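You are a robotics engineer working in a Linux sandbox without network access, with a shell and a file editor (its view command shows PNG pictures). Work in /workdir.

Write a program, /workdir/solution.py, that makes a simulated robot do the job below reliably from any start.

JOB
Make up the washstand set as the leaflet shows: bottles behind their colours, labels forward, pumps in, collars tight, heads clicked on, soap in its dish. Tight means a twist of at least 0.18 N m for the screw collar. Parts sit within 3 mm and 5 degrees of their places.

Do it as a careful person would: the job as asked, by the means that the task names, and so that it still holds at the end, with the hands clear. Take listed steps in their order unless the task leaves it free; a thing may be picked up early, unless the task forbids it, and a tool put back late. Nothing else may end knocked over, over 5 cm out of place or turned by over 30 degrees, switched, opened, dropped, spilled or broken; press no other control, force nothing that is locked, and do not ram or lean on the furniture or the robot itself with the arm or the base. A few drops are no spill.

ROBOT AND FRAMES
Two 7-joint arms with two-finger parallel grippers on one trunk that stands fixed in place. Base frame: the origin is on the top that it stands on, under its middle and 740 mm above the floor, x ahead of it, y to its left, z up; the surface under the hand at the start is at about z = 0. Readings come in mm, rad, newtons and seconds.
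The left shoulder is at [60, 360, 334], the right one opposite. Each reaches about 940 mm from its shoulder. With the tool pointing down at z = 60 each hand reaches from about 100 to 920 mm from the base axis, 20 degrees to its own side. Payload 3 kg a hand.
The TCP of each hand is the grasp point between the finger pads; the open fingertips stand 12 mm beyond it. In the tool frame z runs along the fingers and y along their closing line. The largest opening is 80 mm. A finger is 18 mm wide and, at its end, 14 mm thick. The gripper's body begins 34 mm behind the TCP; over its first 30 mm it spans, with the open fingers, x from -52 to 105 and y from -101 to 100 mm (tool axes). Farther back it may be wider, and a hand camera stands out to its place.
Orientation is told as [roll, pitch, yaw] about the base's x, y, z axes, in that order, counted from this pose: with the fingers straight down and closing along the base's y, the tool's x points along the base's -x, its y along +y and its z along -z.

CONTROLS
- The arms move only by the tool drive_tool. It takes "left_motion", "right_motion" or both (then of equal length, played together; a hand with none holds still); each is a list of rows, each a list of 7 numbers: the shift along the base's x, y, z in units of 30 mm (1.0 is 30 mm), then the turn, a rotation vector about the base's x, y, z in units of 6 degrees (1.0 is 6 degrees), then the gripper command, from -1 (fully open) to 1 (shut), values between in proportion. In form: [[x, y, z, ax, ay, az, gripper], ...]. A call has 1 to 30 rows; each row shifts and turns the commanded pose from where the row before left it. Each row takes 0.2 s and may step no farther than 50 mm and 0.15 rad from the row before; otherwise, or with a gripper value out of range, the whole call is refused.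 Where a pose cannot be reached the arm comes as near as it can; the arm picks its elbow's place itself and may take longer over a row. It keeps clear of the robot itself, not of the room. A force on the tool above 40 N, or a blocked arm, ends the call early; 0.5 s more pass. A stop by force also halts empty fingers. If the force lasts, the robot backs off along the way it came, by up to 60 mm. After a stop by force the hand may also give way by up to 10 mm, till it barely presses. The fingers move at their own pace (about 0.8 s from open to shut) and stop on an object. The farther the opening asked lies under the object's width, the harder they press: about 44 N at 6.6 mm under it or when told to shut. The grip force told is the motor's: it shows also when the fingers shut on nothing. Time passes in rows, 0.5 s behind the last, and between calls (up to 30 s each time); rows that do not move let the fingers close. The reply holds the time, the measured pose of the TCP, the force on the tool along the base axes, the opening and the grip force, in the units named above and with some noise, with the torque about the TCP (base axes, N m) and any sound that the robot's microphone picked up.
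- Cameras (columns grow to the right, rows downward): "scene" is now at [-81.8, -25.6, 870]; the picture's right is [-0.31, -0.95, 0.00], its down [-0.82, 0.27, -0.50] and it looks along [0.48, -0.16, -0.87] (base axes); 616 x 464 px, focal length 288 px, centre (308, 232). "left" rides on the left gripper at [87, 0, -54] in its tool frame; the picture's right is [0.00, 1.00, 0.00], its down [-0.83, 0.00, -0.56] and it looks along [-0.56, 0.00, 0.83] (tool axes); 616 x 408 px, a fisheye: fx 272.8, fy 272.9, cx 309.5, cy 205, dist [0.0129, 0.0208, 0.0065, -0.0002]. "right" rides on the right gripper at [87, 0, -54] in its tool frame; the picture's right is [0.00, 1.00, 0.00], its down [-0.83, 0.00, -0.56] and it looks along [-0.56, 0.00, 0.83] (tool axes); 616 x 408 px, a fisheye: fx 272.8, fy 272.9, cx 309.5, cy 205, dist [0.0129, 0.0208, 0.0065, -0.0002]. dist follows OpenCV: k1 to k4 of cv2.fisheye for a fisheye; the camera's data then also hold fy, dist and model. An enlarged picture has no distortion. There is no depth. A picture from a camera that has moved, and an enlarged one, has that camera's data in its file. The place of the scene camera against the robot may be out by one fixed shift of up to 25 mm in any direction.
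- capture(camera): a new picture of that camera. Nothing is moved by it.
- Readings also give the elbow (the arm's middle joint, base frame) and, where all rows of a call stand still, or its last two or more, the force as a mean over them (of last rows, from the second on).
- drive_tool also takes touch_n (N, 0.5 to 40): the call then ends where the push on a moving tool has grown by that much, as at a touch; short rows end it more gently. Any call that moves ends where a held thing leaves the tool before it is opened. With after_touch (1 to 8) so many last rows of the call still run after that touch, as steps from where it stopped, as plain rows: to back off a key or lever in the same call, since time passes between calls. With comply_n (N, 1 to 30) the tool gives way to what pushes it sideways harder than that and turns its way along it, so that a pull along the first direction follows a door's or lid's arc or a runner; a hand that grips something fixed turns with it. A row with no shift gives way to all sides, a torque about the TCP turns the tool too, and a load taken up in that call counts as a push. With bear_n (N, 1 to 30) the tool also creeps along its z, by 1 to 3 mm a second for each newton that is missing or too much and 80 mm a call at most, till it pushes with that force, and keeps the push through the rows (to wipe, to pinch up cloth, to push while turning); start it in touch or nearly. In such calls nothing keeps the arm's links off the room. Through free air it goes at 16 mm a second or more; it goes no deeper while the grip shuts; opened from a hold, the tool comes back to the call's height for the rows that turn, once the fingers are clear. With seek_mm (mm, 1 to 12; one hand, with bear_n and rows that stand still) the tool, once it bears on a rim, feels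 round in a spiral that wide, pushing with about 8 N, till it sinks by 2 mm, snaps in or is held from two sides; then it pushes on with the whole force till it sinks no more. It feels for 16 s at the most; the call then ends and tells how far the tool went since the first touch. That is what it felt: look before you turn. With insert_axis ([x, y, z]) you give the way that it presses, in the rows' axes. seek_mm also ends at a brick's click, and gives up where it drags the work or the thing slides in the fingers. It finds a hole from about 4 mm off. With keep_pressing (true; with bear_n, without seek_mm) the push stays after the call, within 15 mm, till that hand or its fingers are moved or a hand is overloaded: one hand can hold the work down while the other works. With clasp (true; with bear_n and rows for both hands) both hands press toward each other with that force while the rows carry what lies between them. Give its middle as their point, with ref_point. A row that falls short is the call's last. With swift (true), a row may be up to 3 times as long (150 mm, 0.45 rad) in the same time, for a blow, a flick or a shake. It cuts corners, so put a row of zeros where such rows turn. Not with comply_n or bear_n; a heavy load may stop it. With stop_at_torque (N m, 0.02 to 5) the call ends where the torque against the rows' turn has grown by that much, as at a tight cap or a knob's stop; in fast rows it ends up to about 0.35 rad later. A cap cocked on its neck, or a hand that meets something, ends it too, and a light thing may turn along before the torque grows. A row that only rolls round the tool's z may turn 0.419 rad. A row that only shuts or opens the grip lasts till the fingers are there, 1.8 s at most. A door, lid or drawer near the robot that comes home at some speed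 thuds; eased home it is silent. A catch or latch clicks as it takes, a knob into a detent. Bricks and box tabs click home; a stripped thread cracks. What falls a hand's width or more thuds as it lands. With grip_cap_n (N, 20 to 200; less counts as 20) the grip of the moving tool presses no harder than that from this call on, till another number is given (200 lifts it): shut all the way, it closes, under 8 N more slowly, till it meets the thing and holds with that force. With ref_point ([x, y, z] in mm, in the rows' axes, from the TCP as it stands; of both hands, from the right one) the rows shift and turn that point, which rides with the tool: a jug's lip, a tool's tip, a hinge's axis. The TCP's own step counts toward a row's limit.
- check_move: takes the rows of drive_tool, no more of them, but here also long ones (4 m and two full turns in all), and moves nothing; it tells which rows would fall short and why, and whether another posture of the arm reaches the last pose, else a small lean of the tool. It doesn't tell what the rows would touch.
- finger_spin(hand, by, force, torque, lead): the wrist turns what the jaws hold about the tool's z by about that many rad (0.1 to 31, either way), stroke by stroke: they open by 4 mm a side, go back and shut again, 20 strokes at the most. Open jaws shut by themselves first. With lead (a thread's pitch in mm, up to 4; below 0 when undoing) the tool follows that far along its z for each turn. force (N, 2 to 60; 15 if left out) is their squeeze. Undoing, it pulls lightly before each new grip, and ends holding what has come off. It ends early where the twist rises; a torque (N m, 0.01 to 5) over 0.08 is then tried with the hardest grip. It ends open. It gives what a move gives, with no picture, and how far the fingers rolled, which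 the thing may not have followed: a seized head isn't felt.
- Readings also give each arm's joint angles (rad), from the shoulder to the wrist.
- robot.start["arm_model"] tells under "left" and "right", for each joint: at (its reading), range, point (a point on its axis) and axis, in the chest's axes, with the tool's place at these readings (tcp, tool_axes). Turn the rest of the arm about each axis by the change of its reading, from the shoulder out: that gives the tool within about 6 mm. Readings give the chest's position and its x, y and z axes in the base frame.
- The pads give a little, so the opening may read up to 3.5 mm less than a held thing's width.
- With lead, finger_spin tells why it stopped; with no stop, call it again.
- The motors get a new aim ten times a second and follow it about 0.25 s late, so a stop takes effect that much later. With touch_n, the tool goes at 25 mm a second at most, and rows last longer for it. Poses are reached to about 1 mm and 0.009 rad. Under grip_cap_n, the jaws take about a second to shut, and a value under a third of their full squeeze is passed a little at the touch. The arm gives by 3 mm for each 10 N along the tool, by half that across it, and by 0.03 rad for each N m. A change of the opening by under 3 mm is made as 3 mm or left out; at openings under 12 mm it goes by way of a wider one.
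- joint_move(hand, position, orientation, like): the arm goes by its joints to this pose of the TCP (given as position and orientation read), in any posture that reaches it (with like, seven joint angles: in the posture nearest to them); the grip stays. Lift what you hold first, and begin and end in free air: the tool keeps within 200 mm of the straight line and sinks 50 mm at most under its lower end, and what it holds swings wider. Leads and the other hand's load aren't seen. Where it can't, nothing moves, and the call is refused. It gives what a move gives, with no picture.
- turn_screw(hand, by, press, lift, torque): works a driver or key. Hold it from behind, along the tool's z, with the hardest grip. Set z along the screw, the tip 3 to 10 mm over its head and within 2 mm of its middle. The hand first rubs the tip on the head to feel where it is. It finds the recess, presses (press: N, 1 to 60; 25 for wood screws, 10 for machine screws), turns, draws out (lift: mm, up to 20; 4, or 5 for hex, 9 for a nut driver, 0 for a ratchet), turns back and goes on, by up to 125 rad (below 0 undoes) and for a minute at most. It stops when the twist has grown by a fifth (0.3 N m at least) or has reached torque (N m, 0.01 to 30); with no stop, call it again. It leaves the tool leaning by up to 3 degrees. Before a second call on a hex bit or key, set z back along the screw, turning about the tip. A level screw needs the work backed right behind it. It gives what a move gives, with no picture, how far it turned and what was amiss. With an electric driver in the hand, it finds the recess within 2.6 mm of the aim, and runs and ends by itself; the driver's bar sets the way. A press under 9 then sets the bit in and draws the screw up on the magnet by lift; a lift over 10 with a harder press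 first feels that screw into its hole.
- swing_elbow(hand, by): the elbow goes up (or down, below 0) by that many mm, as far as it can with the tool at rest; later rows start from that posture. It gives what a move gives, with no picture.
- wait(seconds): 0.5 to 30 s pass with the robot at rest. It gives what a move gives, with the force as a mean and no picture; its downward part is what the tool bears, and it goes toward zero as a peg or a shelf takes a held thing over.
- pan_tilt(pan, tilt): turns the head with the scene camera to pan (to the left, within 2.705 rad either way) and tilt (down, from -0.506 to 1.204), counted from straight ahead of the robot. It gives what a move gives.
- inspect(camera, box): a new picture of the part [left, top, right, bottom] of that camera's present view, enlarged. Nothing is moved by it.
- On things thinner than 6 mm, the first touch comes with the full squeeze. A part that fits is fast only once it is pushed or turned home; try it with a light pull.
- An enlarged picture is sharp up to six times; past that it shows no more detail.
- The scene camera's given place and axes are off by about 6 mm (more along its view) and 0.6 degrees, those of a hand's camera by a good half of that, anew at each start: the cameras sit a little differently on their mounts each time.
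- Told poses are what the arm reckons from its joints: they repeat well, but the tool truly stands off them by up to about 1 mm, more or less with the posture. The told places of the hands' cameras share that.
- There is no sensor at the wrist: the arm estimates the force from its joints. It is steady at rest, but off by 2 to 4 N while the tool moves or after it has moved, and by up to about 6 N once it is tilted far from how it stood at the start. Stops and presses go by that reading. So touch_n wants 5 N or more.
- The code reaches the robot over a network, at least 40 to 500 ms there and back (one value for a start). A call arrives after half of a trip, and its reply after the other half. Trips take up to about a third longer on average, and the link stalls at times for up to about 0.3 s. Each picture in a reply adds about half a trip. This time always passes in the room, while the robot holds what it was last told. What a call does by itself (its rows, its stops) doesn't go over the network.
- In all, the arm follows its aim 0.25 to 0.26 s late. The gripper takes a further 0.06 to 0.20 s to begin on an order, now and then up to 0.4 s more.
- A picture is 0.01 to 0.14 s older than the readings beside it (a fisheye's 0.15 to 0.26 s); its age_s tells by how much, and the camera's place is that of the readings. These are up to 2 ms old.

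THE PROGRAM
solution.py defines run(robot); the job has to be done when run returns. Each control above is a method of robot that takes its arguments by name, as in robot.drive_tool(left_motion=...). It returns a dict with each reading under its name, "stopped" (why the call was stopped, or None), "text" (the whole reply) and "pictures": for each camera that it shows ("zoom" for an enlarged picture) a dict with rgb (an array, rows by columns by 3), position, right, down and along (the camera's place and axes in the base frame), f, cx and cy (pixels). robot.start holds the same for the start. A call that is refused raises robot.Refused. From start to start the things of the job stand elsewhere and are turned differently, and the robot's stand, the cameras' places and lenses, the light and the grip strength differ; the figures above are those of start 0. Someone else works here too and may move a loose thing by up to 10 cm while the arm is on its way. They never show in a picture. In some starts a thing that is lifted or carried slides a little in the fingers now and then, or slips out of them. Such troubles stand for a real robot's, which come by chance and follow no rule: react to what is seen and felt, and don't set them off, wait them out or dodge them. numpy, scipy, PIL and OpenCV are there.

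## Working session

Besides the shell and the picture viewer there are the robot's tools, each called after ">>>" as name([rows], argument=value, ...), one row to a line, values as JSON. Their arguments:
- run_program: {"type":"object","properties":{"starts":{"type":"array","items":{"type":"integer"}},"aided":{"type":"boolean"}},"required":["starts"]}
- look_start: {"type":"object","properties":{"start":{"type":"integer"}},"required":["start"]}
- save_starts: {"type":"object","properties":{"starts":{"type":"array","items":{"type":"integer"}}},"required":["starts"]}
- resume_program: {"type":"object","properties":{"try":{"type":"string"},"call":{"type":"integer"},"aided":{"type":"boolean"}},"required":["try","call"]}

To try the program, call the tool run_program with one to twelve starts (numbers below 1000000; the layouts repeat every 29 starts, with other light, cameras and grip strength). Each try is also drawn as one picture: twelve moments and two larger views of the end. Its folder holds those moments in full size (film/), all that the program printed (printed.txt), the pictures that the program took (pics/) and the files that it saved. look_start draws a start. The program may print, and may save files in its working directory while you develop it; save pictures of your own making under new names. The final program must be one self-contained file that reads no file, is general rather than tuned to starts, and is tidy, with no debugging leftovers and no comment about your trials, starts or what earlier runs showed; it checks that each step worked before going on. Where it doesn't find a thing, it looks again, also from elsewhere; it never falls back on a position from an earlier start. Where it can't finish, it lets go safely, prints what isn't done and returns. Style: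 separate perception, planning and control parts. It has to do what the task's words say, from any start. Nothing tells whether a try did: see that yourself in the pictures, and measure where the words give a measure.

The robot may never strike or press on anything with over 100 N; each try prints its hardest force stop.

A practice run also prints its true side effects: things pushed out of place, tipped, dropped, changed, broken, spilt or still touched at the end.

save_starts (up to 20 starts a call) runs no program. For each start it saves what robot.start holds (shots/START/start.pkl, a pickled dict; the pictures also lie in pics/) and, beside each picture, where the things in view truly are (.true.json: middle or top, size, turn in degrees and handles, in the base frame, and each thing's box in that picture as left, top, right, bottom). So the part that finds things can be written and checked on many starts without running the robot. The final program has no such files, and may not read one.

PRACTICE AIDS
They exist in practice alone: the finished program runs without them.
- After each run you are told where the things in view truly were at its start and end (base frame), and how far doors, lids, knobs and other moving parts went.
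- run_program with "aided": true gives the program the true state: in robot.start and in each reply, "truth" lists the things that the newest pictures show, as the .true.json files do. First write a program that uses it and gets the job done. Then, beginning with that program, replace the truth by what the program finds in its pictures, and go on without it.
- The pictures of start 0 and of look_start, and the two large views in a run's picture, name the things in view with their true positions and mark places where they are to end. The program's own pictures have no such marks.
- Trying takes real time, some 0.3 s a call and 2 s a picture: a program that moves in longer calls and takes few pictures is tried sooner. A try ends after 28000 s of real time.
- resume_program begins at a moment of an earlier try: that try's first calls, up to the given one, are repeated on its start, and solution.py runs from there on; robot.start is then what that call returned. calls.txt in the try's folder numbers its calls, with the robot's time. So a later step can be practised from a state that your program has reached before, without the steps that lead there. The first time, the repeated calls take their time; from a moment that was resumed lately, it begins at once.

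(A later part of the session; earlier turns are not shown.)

View /workdir/tmp/a.png

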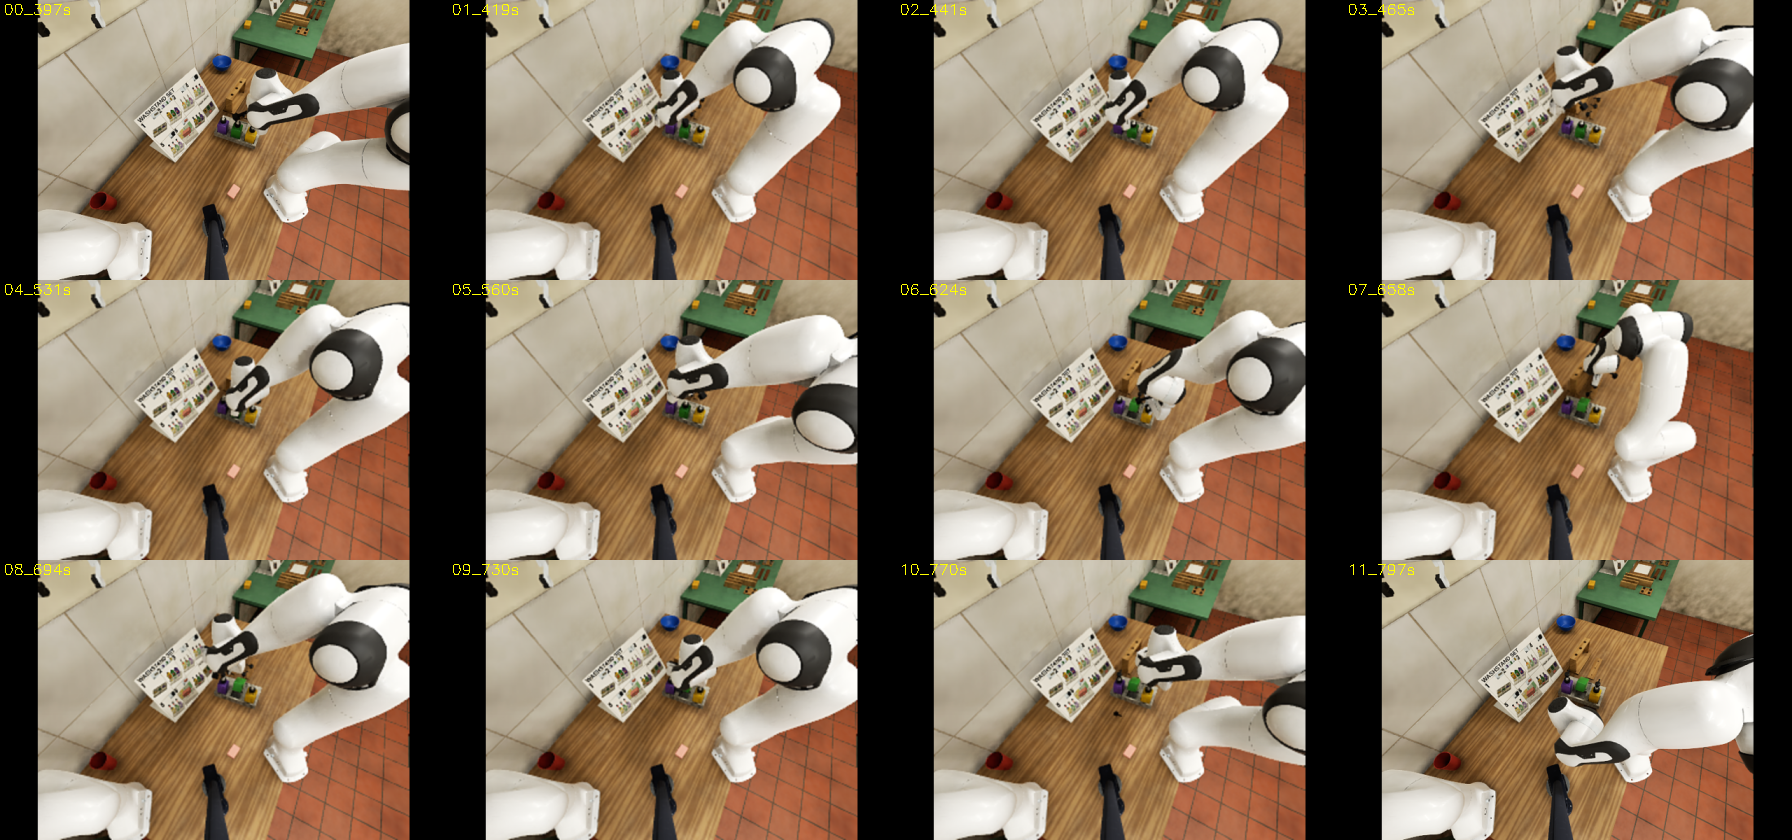

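View /workdir/tmp/b.png

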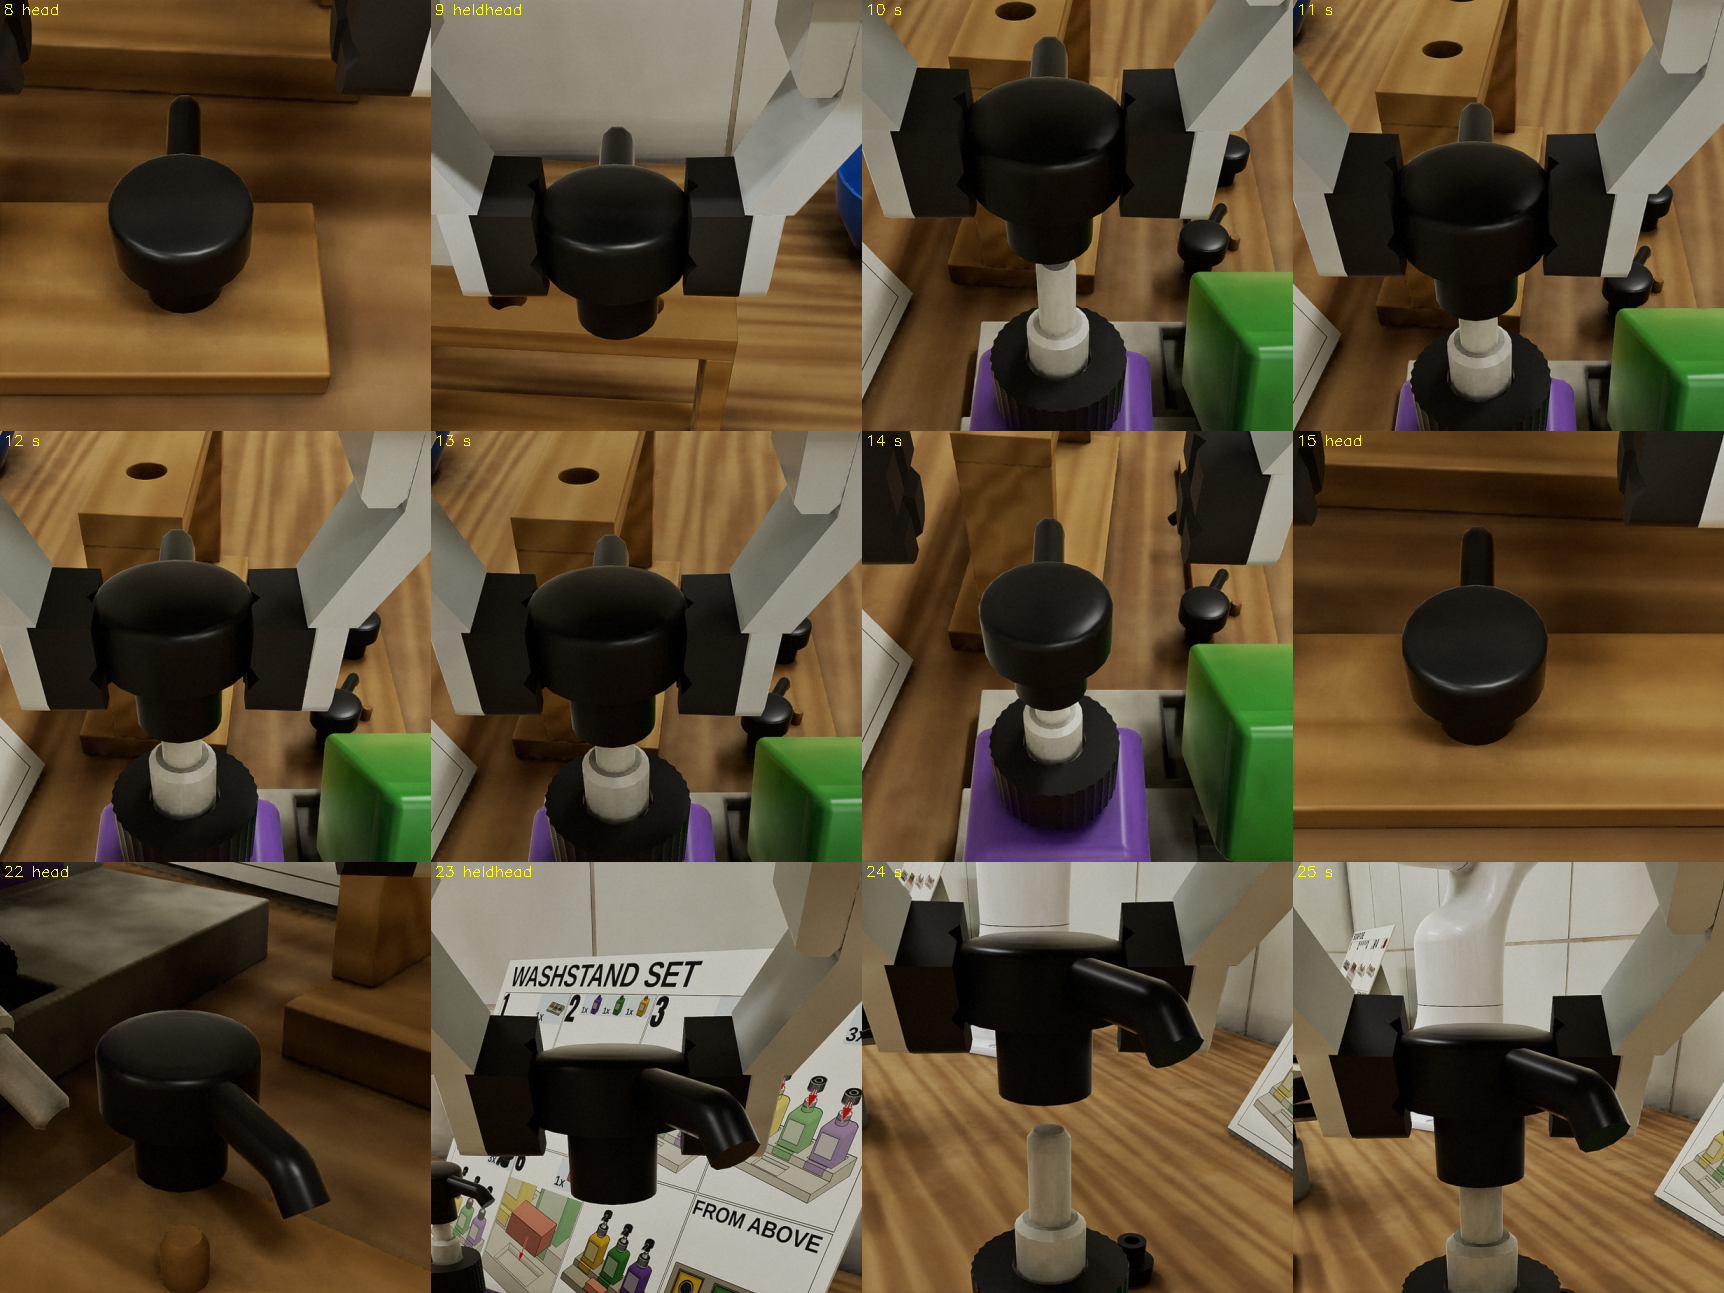

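```bash
cd /workdir; ls; ls dev runs shots shots/0 shots/0/pics; cat dev/xlib.py; cat dev/kin0.py
```

```text
dev
mont.py
pics
runs
shots
solution.py
start0
tmp
dev:
ba.py
ba2.py
e0.npy
kin0.py
ml.py
x2.py
x3.py
x4.py
x5.py
x6.py
xlib.py

runs:
002_start1
003_start0
004_start0
005_start0
006_start0
007_start0
008_start0

shots:
0
1
10
11
12
13
14
15
16
17
18
19
2
3
4
5
6
7
8
9

shots/0:
pics
start.pkl

shots/0/pics:
000_left.json
000_left.png
000_left.true.json
000_right.json
000_right.png
000_right.true.json
000_scene.json
000_scene.png
000_scene.true.json
import numpy as np, pickle, cv2
from scipy.spatial.transform import Rotation as Rot
R0=np.diag([-1.,1,-1])
def Rof(o): return Rot.from_euler('xyz',o).as_matrix()@R0
def Rz(a): return Rot.from_euler('z',a,degrees=True).as_matrix()
def Ry(a): return Rot.from_euler('y',a,degrees=True).as_matrix()
def Rx(a): return Rot.from_euler('x',a,degrees=True).as_matrix()
def proj(c,P):
    d=np.array(P,float)-c['position']; x,y,z=d@c['right'],d@c['down'],d@c['along']
    if c.get('model')=='fisheye':
        r=np.hypot(x,y)+1e-9; t=np.arctan2(r,z); k=c['dist']; td=t*(1+k[0]*t**2+k[1]*t**4+k[2]*t**6+k[3]*t**8)
        return c['cx']+c['f']*td*x/r, c['cy']+c['fy']*td*y/r
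    return c['cx']+c['f']*x/z, c['cy']+c['f']*y/z
class X:
    def __init__(s,robot):
        s.r=robot; s.st=dict(robot.start); s.log=[]; s.g={'left':-1,'right':-1}
        s.cam={k:{a:b for a,b in v.items() if a!='rgb'} for k,v in robot.start.get('pictures',{}).items()}
        s.cmd={h:s.pose(h) for h in ('left','right')}
        for h in s.g: s.g[h]=1-min(80,s.st[h+'_grip_width'])/40 if s.st[h+'_grip_force']<3 else 1
    def pose(s,h): return np.array(s.st[h+'_position']),Rof(s.st[h+'_orientation'])
    def upd(s,r): s.st.update({k:v for k,v in r.items() if k!='pictures'}); return r
    def show(s,h,r,tag=''):
        print(tag,h,r[h+'_position'],np.round(np.degrees(r[h+'_orientation']),1).tolist(),'F',r[h+'_force'],'T',r[h+'_torque'],'w',r[h+'_grip_width'],r[h+'_grip_force'],'t',r['t'],[l[:260] for l in r['text'].split('\n') if not l.startswith(('t:','left_','right_','chest','head pan','left joints','right joints'))])
    def move(s,h,p=None,R=None,w=None,step=40,still=0,tag='',**k):
        p0,Ra=s.cmd[h]
        if p is None: p=p0
        if R is None: R=Ra
        if w is not None: s.g[h]=float(np.clip(1-w/40,-1,1))
        d=np.array(p)-p0; rv=Rot.from_matrix(R@Ra.T).as_rotvec()
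        n=int(max(1,np.ceil(np.linalg.norm(d)/step),np.ceil(np.linalg.norm(rv)/0.14)))
        row=[float(v) for v in list(d/n/30)+list(np.degrees(rv)/n/6)+[s.g[h]]]
        r=s.upd(s.r.drive_tool(**{h+'_motion':[row]*n+[[0]*6+[s.g[h]]]*still},**k)); s.show(h,r,tag)
        s.cmd[h]=s.pose(h) if r['stopped'] else (np.array(p,float),R)
        return r
    def grip(s,h,w,n=1,**k):
        s.g[h]=float(np.clip(1-w/40,-1,1))
        r=s.upd(s.r.drive_tool(**{h+'_motion':[[0]*6+[s.g[h]]]*n},**k)); s.show(h,r,'grip'); return r
    def camnow(s,cam):
        c=dict(s.cam[cam])
        if cam!='scene':
            p,R=s.pose(cam)
            c['position']=p+R@[86.3,0,-54]; c['right']=R@[0,1,0]; c['down']=R@[-.827,0,-.562]; c['along']=R@[-.562,0,.827]
        return c
    def keep(s,r,key,cam,tag):
        s.upd(r); pic=r['pictures'][key]
        s.log.append(dict(pic=pic,cam=cam,tag=tag,st={k:v for k,v in s.st.items() if k not in('pictures','arm_model')}))
        return pic
    def cap(s,cam,tag=''):
        pic=s.keep(s.r.capture(camera=cam),cam,cam,tag); s.cam[cam]={a:b for a,b in pic.items() if a!='rgb'}; return pic
    def box(s,cam,box,tag=''):
        H=464 if cam=='scene' else 408
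        b=[int(max(0,box[0])),int(max(0,box[1])),int(min(616,box[2])),int(min(H,box[3]))]
        r=s.r.inspect(camera=cam,box=b); pass
        return s.keep(r,'zoom',cam,tag)
    def zoom(s,cam,P,w,tag='',asp=0.75):
        u,v=proj(s.camnow(cam),P); h=w*asp
        return s.box(cam,[u-w/2,v-h/2,u+w/2,v+h/2],tag)
    def aim(s,h,P,dist,yaw,tilt,off=(0,0)):
        R=Rz(yaw)@Ry(tilt)@R0
        c=np.array(P)-dist*(R@np.array([-.562+0.827*off[1],off[0],.827+0.562*off[1]]))
        return s.move(h,c-R@[86.3,0,-54],R,still=2)
    def save(s): pickle.dump(s.log,open('log.pkl','wb'))
    def things(s,name): return [t for t in s.st['truth'] if name in t['name']]
import numpy as np
from scipy.spatial.transform import Rotation as Rot
R0=np.diag([-1.,1,-1])
LIM=np.array([[-2.86234, 2.86234], [-1.72788, 1.72788], [-2.86234, 2.86234], [0.10472, 3.03687], [-2.86234, 2.86234], [-0.57596, 3.12414], [-3.64774, 2.07694]])
def rz(a):
    a=np.asarray(a,float); c,s=np.cos(a),np.sin(a); o=np.zeros_like(a)
    return np.stack([np.stack([c,-s,o],-1),np.stack([s,c,o],-1),np.stack([o,o,o+1],-1)],-2)
def ry(a):
    a=np.asarray(a,float); c,s=np.cos(a),np.sin(a); o=np.zeros_like(a)
    return np.stack([np.stack([c,o,s],-1),np.stack([o,o+1,o],-1),np.stack([-s,o,c],-1)],-2)
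def fk(q,S=np.array([60,-360,334.]),sg=1):
    R=rz(sg*q[0])@ry(q[1])@rz(sg*q[2]); E=S+R@[82.5,0,316]
    R=R@ry(q[3]); W=E+R@[-82.5,0,384]
    R=R@rz(sg*q[4])@ry(q[5]); P=W+R@[-88,0,207]
    return P,R@rz(sg*q[6]),E,W
def ik(P,R,q7,S=np.array([60,-360,334.])):
    out=[]
    R6=R@rz(-q7); W=P-R6@[-88,0,207]; d=W-S; L=np.linalg.norm(d)
    a,b=np.hypot(82.5,316),np.hypot(82.5,384)
    c=(L*L-a*a-b*b)/(2*a*b)
    if abs(c)>1: return out
    q4=np.arccos(c)+np.arctan2(82.5,316)+np.arctan2(82.5,384)
    d4=ry(-q4)@[82.5,0,316]+[-82.5,0,384]
    d6=R6.T@d
    m=np.hypot(d6[0],d6[2])
    if abs(d4[2])>m: return out
    for s in (1,-1):
        q6=-np.arctan2(d6[0],d6[2])+s*np.arccos(d4[2]/m)
        q6=(q6+1)%(2*np.pi)-1
        d5=ry(q6)@d6
        q5=np.arctan2(d4[1],d4[0])-np.arctan2(d5[1],d5[0]); q5=(q5+np.pi)%(2*np.pi)-np.pi
        R3=R6@ry(-q6)@rz(-q5)@ry(-q4)
        for t in (1,-1):
            q2=t*np.arccos(R3[2,2]); q1=np.arctan2(t*R3[1,2],t*R3[0,2]); q3=np.arctan2(t*R3[2,1],-t*R3[2,0])
            out.append(np.array([q1,q2,q3,q4,q5,q6,q7]))
    return out
if __name__=='__main__':
    import pickle
    for s in (0,12,15):
        d=pickle.load(open(f'shots/{s}/start.pkl','rb'))
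        print(d['arm_model']['right']['point'][0], d['arm_model']['left']['point'][0], d['chest position'],d['arm_model']['right']['tcp'],d['right_position'])
        print(fk(d['right_joint angles'])[0], d['right_position'], fk(d['left_joint angles'],np.array([60,360,334.]),-1)[0], d['left_position'])
    np.set_printoptions(precision=2,suppress=True,linewidth=200)
    for r in (190,210,230,260):
      for z in (85,125,200,300):
        P=np.array([60+r,-360,z]); res=[]
        for q7 in np.radians(np.arange(0,181,2)):
            for q in ik(P,R0,q7):
                m=np.minimum(q-LIM[:,0],LIM[:,1]-q)[:6].min()
                if m>0.0: res.append((m,q))
        res.sort(key=lambda a:-a[0])
        a=sorted({int(round(np.degrees(q[6]))) for m,q in res})
        print(r,z,'psi',[v for v in a if v-2 not in a or v+2 not in a], res[0] if res else None)
```

```bash
cd /workdir; cat dev/ba.py; cat dev/ba2.py; cat dev/ml.py; cat mont.py
```

```text
import pickle, numpy as np, cv2, sys
from scipy.spatial.transform import Rotation as Rot
from scipy.optimize import least_squares
R0=np.diag([-1.,1,-1])
def Rof(o): return Rot.from_euler('xyz',o).as_matrix()@R0
def camRt(p,e=np.zeros(6)):
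    R=np.stack([p['right'],p['down'],p['along']],1); U,_,Vt=np.linalg.svd(R); R=U@Vt
    return R@Rot.from_rotvec(e[3:]).as_matrix(), p['position']+R@e[:3]
def proj(p,P,e):
    R,t=camRt(p,e); d=(np.atleast_2d(P)-t)@R
    return np.stack([p['cx']-.5+p['f']*d[:,0]/d[:,2],p['cy']-.5+p['f']*d[:,1]/d[:,2]],1)
def rays(p,uv,e):
    R,t=camRt(p,e); uv=np.atleast_2d(uv); d=np.stack([(uv[:,0]+.5-p['cx'])/p['f'],(uv[:,1]+.5-p['cy'])/p['f'],np.ones(len(uv))],1)@R.T
    return t,d/np.linalg.norm(d,axis=1)[:,None]
def ortho(p,e,o,ex,ey,xr,yr,s):
    X,Y=np.meshgrid(np.arange(xr[0],xr[1],1/s),np.arange(yr[1],yr[0],-1/s))
    P=np.array(o)+X.reshape(-1,1)*np.array(ex)+Y.reshape(-1,1)*np.array(ey)
    uv=proj(p,P,e).astype(np.float32).reshape(*X.shape,2)
    return cv2.remap(p['rgb'],uv[...,0],uv[...,1],cv2.INTER_CUBIC)
def grid(im,xr,yr,s,step=10):
    im=im.copy(); ov=im.copy()
    for x in range(int(np.ceil(xr[0]/step))*step,int(xr[1])+1,step):
        u=int(round((x-xr[0])*s)); cv2.line(ov,(u,0),(u,im.shape[0]),(0,255,255),1); cv2.putText(im,str(x),(u+1,10),0,.35,(255,0,0),1); cv2.putText(ov,str(x),(u+1,10),0,.35,(255,0,0),1)
    for y in range(int(np.ceil(yr[0]/step))*step,int(yr[1])+1,step):
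        v=int(round((yr[1]-y)*s)); cv2.line(ov,(0,v),(im.shape[1],v),(0,255,255),1); cv2.putText(im,str(y),(0,v-1),0,.35,(255,0,0),1); cv2.putText(ov,str(y),(0,v-1),0,.35,(255,0,0),1)
    return cv2.addWeighted(im,.7,ov,.3,0)
def calibrate(pics):
    sift=cv2.SIFT_create(contrastThreshold=0.015); F=[]
    for p in pics:
        k,d=sift.detectAndCompute(cv2.cvtColor(p['rgb'],cv2.COLOR_RGB2GRAY),None); F.append((np.array([a.pt for a in k])-0.25,d))
    M=[]
    for i in range(len(pics)):
        for j in range(i):
            m=[a for a,b in cv2.BFMatcher().knnMatch(F[i][1],F[j][1],k=2) if a.distance<.72*b.distance]
            if len(m)<5: continue
            M.append((i,j,F[i][0][[a.queryIdx for a in m]],F[j][0][[a.trainIdx for a in m]]))
    def gaps(e,m):
        i,j,a,b=m; t1,d1=rays(pics[i],a,e); t2,d2=rays(pics[j],b,e); n=np.cross(d1,d2); nn=np.linalg.norm(n,axis=1)
        s=np.einsum('ij,ij->i',np.cross(t2-t1,d2),n)/nn**2
        return n@(t2-t1)/nn,s
    e=np.zeros(6)
    for thr in (10,3,1.5):
        M2=[]
        for m in M:
            g,s=gaps(e,m); ok=(abs(g)<thr)&(s>170)&(s<800); M2.append((m[0],m[1],m[2][ok],m[3][ok]))
        M2=[m for m in M2 if len(m[2])]
        r=least_squares(lambda e:np.concatenate([gaps(e,m)[0] for m in M2]),e,loss='soft_l1',f_scale=.4,x_scale=[1,1,1,.003,.003,.003]); e=r.x
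        print(len(r.fun),np.median(abs(r.fun)),e[:3].round(2),np.degrees(e[3:]).round(3))
    return e
if __name__=='__main__':
    L=pickle.load(open('runs/004_start0/log.pkl','rb'))
    for l in L:
        if l['cam']=='right':
            R=Rof(l['st']['right_orientation']); Rc,t=camRt(l['pic'])
            print(l['tag'],l['st']['right_joint angles'],(R.T@(t-l['st']['right_position'])).round(2),(R.T@Rc[:,2]).round(4),(R.T@Rc[:,0]).round(4))
    pics=[l['pic'] for l in L if l['tag'] in('caddy','fing80')]
    e=calibrate(pics); np.save('dev/e0.npy',e)
    a=np.radians(50); ex=[np.cos(a),np.sin(a),0]; ey=[-np.sin(a),np.cos(a),0]
    out=[]
    for z in (36,18):
        im=np.mean([ortho(p,e,[432,-274,z],ex,ey,(-135,135),(-85,85),3.4) for p in pics[:8]],0).astype(np.uint8)
        out.append(grid(im,(-135,135),(-85,85),3.4))
    for z in (10,6):
        im=np.mean([ortho(p,e,[432,-274,z],ex,ey,(-135,135),(-85,85),3.4) for p in pics[:8]],0).astype(np.uint8)
        out.append(grid(im,(-135,135),(-85,85),3.4))
    cv2.imwrite('tmp/a.png',np.vstack([np.hstack(out[:2]),np.hstack(out[2:])])[:,:,::-1])
import sys; sys.path.insert(0,'dev')
from ba import *
from scipy.ndimage import map_coordinates, gaussian_filter
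def cam(l,e,mode):
    p=l['pic']
    if mode=='tool':
        R=Rof(l['st']['right_orientation']); Rc=R@np.array([[0,1,0],[-.8267,0,-.5626],[-.5626,0,.8267]]).T; t=l['st']['right_position']+R@[86.5,0,-53.9]
    else: Rc,t=camRt(p)
    return Rc@Rot.from_rotvec(e[3:6]).as_matrix(), t+Rc@e[:3], p['f']*(1+e[6])
def pj(l,P,e,mode):
    R,t,f=cam(l,e,mode); d=(P-t)@R; p=l['pic']
    return np.stack([p['cx']-.5+f*d[:,0]/d[:,2],p['cy']-.5+f*d[:,1]/d[:,2]],1)
def segs(g):
    W,yb,ym,yf,zt,zl,ph,py,pp,dw,dh,dy=g
    S=[]
    def rect(cx,cy,a,b,z):
        c=[(cx-a,cy-b,z),(cx+a,cy-b,z),(cx+a,cy+b,z),(cx-a,cy+b,z)]
        for i in range(4): S.append((c[i],c[(i+1)%4]))
    S+=[((-W,yb,zt),(W,yb,zt)),((-W,yb,zt),(-W,ym,zt)),((W,yb,zt),(W,ym,zt)),((-W,yf,zl),(W,yf,zl)),((-W,yf,zl),(-W,-25,zl)),((W,yf,zl),(W,-25,zl))]
    for k in (-1,0,1): rect(k*pp,py,ph,ph,zt)
    rect(0,dy,dw,dh,zl)
    S=np.array(S,float); t=np.linspace(.12,.88,14)[None,:,None]
    return (S[:,:1]*(1-t)+S[:,1:]*t).reshape(-1,3), np.repeat(S[:,1]-S[:,0],14,0)
L=[l for l in pickle.load(open('runs/004_start0/log.pkl','rb')) if l['tag']=='caddy']
for mode,fixf in (('cam',1),('cam',0),('tool',1),('tool',0)):
    x=np.r_[np.load('dev/e0.npy'),0,432,-274,50.2, 121,73,-6.3,-73,36,18,28.5,35.3,79.5,34.5,23.5,-44.7]
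    def world(x):
        P,T=segs(x[10:]); R=Rot.from_euler('z',x[9],degrees=True).as_matrix(); return P@R.T+[x[7],x[8],0],T@R.T
    for it in range(4):
        P,T=world(x); obs=[]
        for l in L:
            uv=pj(l,P,x,mode); t=pj(l,P+T*1e-3,x,mode)-uv; n=np.stack([-t[:,1],t[:,0]],1); n/=np.linalg.norm(n,axis=1)[:,None]
            s=np.arange(-4,4.01,.25); Q=uv[:,None]+n[:,None]*s[None,:,None]
            pr=np.stack([map_coordinates(gaussian_filter(l['pic']['rgb'][...,c].astype(float),.7),[Q[...,1],Q[...,0]],order=3) for c in range(3)],-1)
            G=np.linalg.norm(np.gradient(pr,axis=1),axis=2); k=G.argmax(1); ok=(k>1)&(k<len(s)-2)&(G.max(1)>2.5)
            obs.append((ok,(uv+n*s[k][:,None])[ok],n[ok]))
        def res(x):
            P,_=world(x)
            return np.r_[np.concatenate([((pj(l,P[ok],x,mode)-q)*n).sum(1) for l,(ok,q,n) in zip(L,obs)]),(x[11]+x[13])*100,(x[12]+6.3),x[6]*1e5*fixf]
        r=least_squares(res,x,loss='soft_l1',f_scale=.3,x_scale='jac'); x=r.x
    print(mode,'fixf',fixf,'n',len(r.fun),'med',np.median(abs(r.fun)).round(3),'t',x[:3].round(2),'r',np.degrees(x[3:6]).round(3),'f',x[6].round(4),'pose',x[7:10].round(2),'g',x[10:].round(2))
import sys,pickle,cv2; sys.path.insert(0,'.')
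from mont import mont
L=pickle.load(open(sys.argv[1]+'/log.pkl','rb')); ims=[]
for a in sys.argv[5:]:
    idx=range(int(a.split(':')[0]),min(len(L),int(a.split(':')[1]))) if ':' in a else [int(a)] if a.lstrip('-').isdigit() else [i for i,l in enumerate(L) if l['tag'].startswith(a)]
    for i in idx:
        l=L[i]; im=l['pic']['rgb'][:,:,::-1]
        im=(im[::-1,::-1] if l['cam']!='scene' else im).copy(); s=float(sys.argv[4])
        im=cv2.resize(im,None,fx=s,fy=s,interpolation=cv2.INTER_AREA); cv2.putText(im,f"{i} {l['tag']}",(3,14),0,.5,(0,255,255),1); ims.append(im)
mont(sys.argv[2],ims,int(sys.argv[3]))
import sys, cv2, numpy as np
def mont(out, files, cols=3, rot=False, scale=1.0, label=True):
    ims=[]
    for f in files:
        im=cv2.imread(f) if isinstance(f,str) else f
        if rot: im=im[::-1,::-1].copy()
        if scale!=1: im=cv2.resize(im,None,fx=scale,fy=scale,interpolation=cv2.INTER_AREA if scale<1 else cv2.INTER_CUBIC)
        if label and isinstance(f,str): cv2.putText(im,f.split('/')[-1][:-4],(3,14),0,0.5,(0,255,255),1)
        ims.append(im)
    H=max(i.shape[0] for i in ims); W=max(i.shape[1] for i in ims)
    rows=(len(ims)+cols-1)//cols
    M=np.zeros((rows*H,cols*W,3),np.uint8)
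    for k,i in enumerate(ims): M[k//cols*H:k//cols*H+i.shape[0],k%cols*W:k%cols*W+i.shape[1]]=i
    cv2.imwrite(out,M)
if __name__=='__main__':
    a=sys.argv[1:]
    mont(a[0],a[4:],int(a[1]),a[2]=='r',float(a[3]))
```

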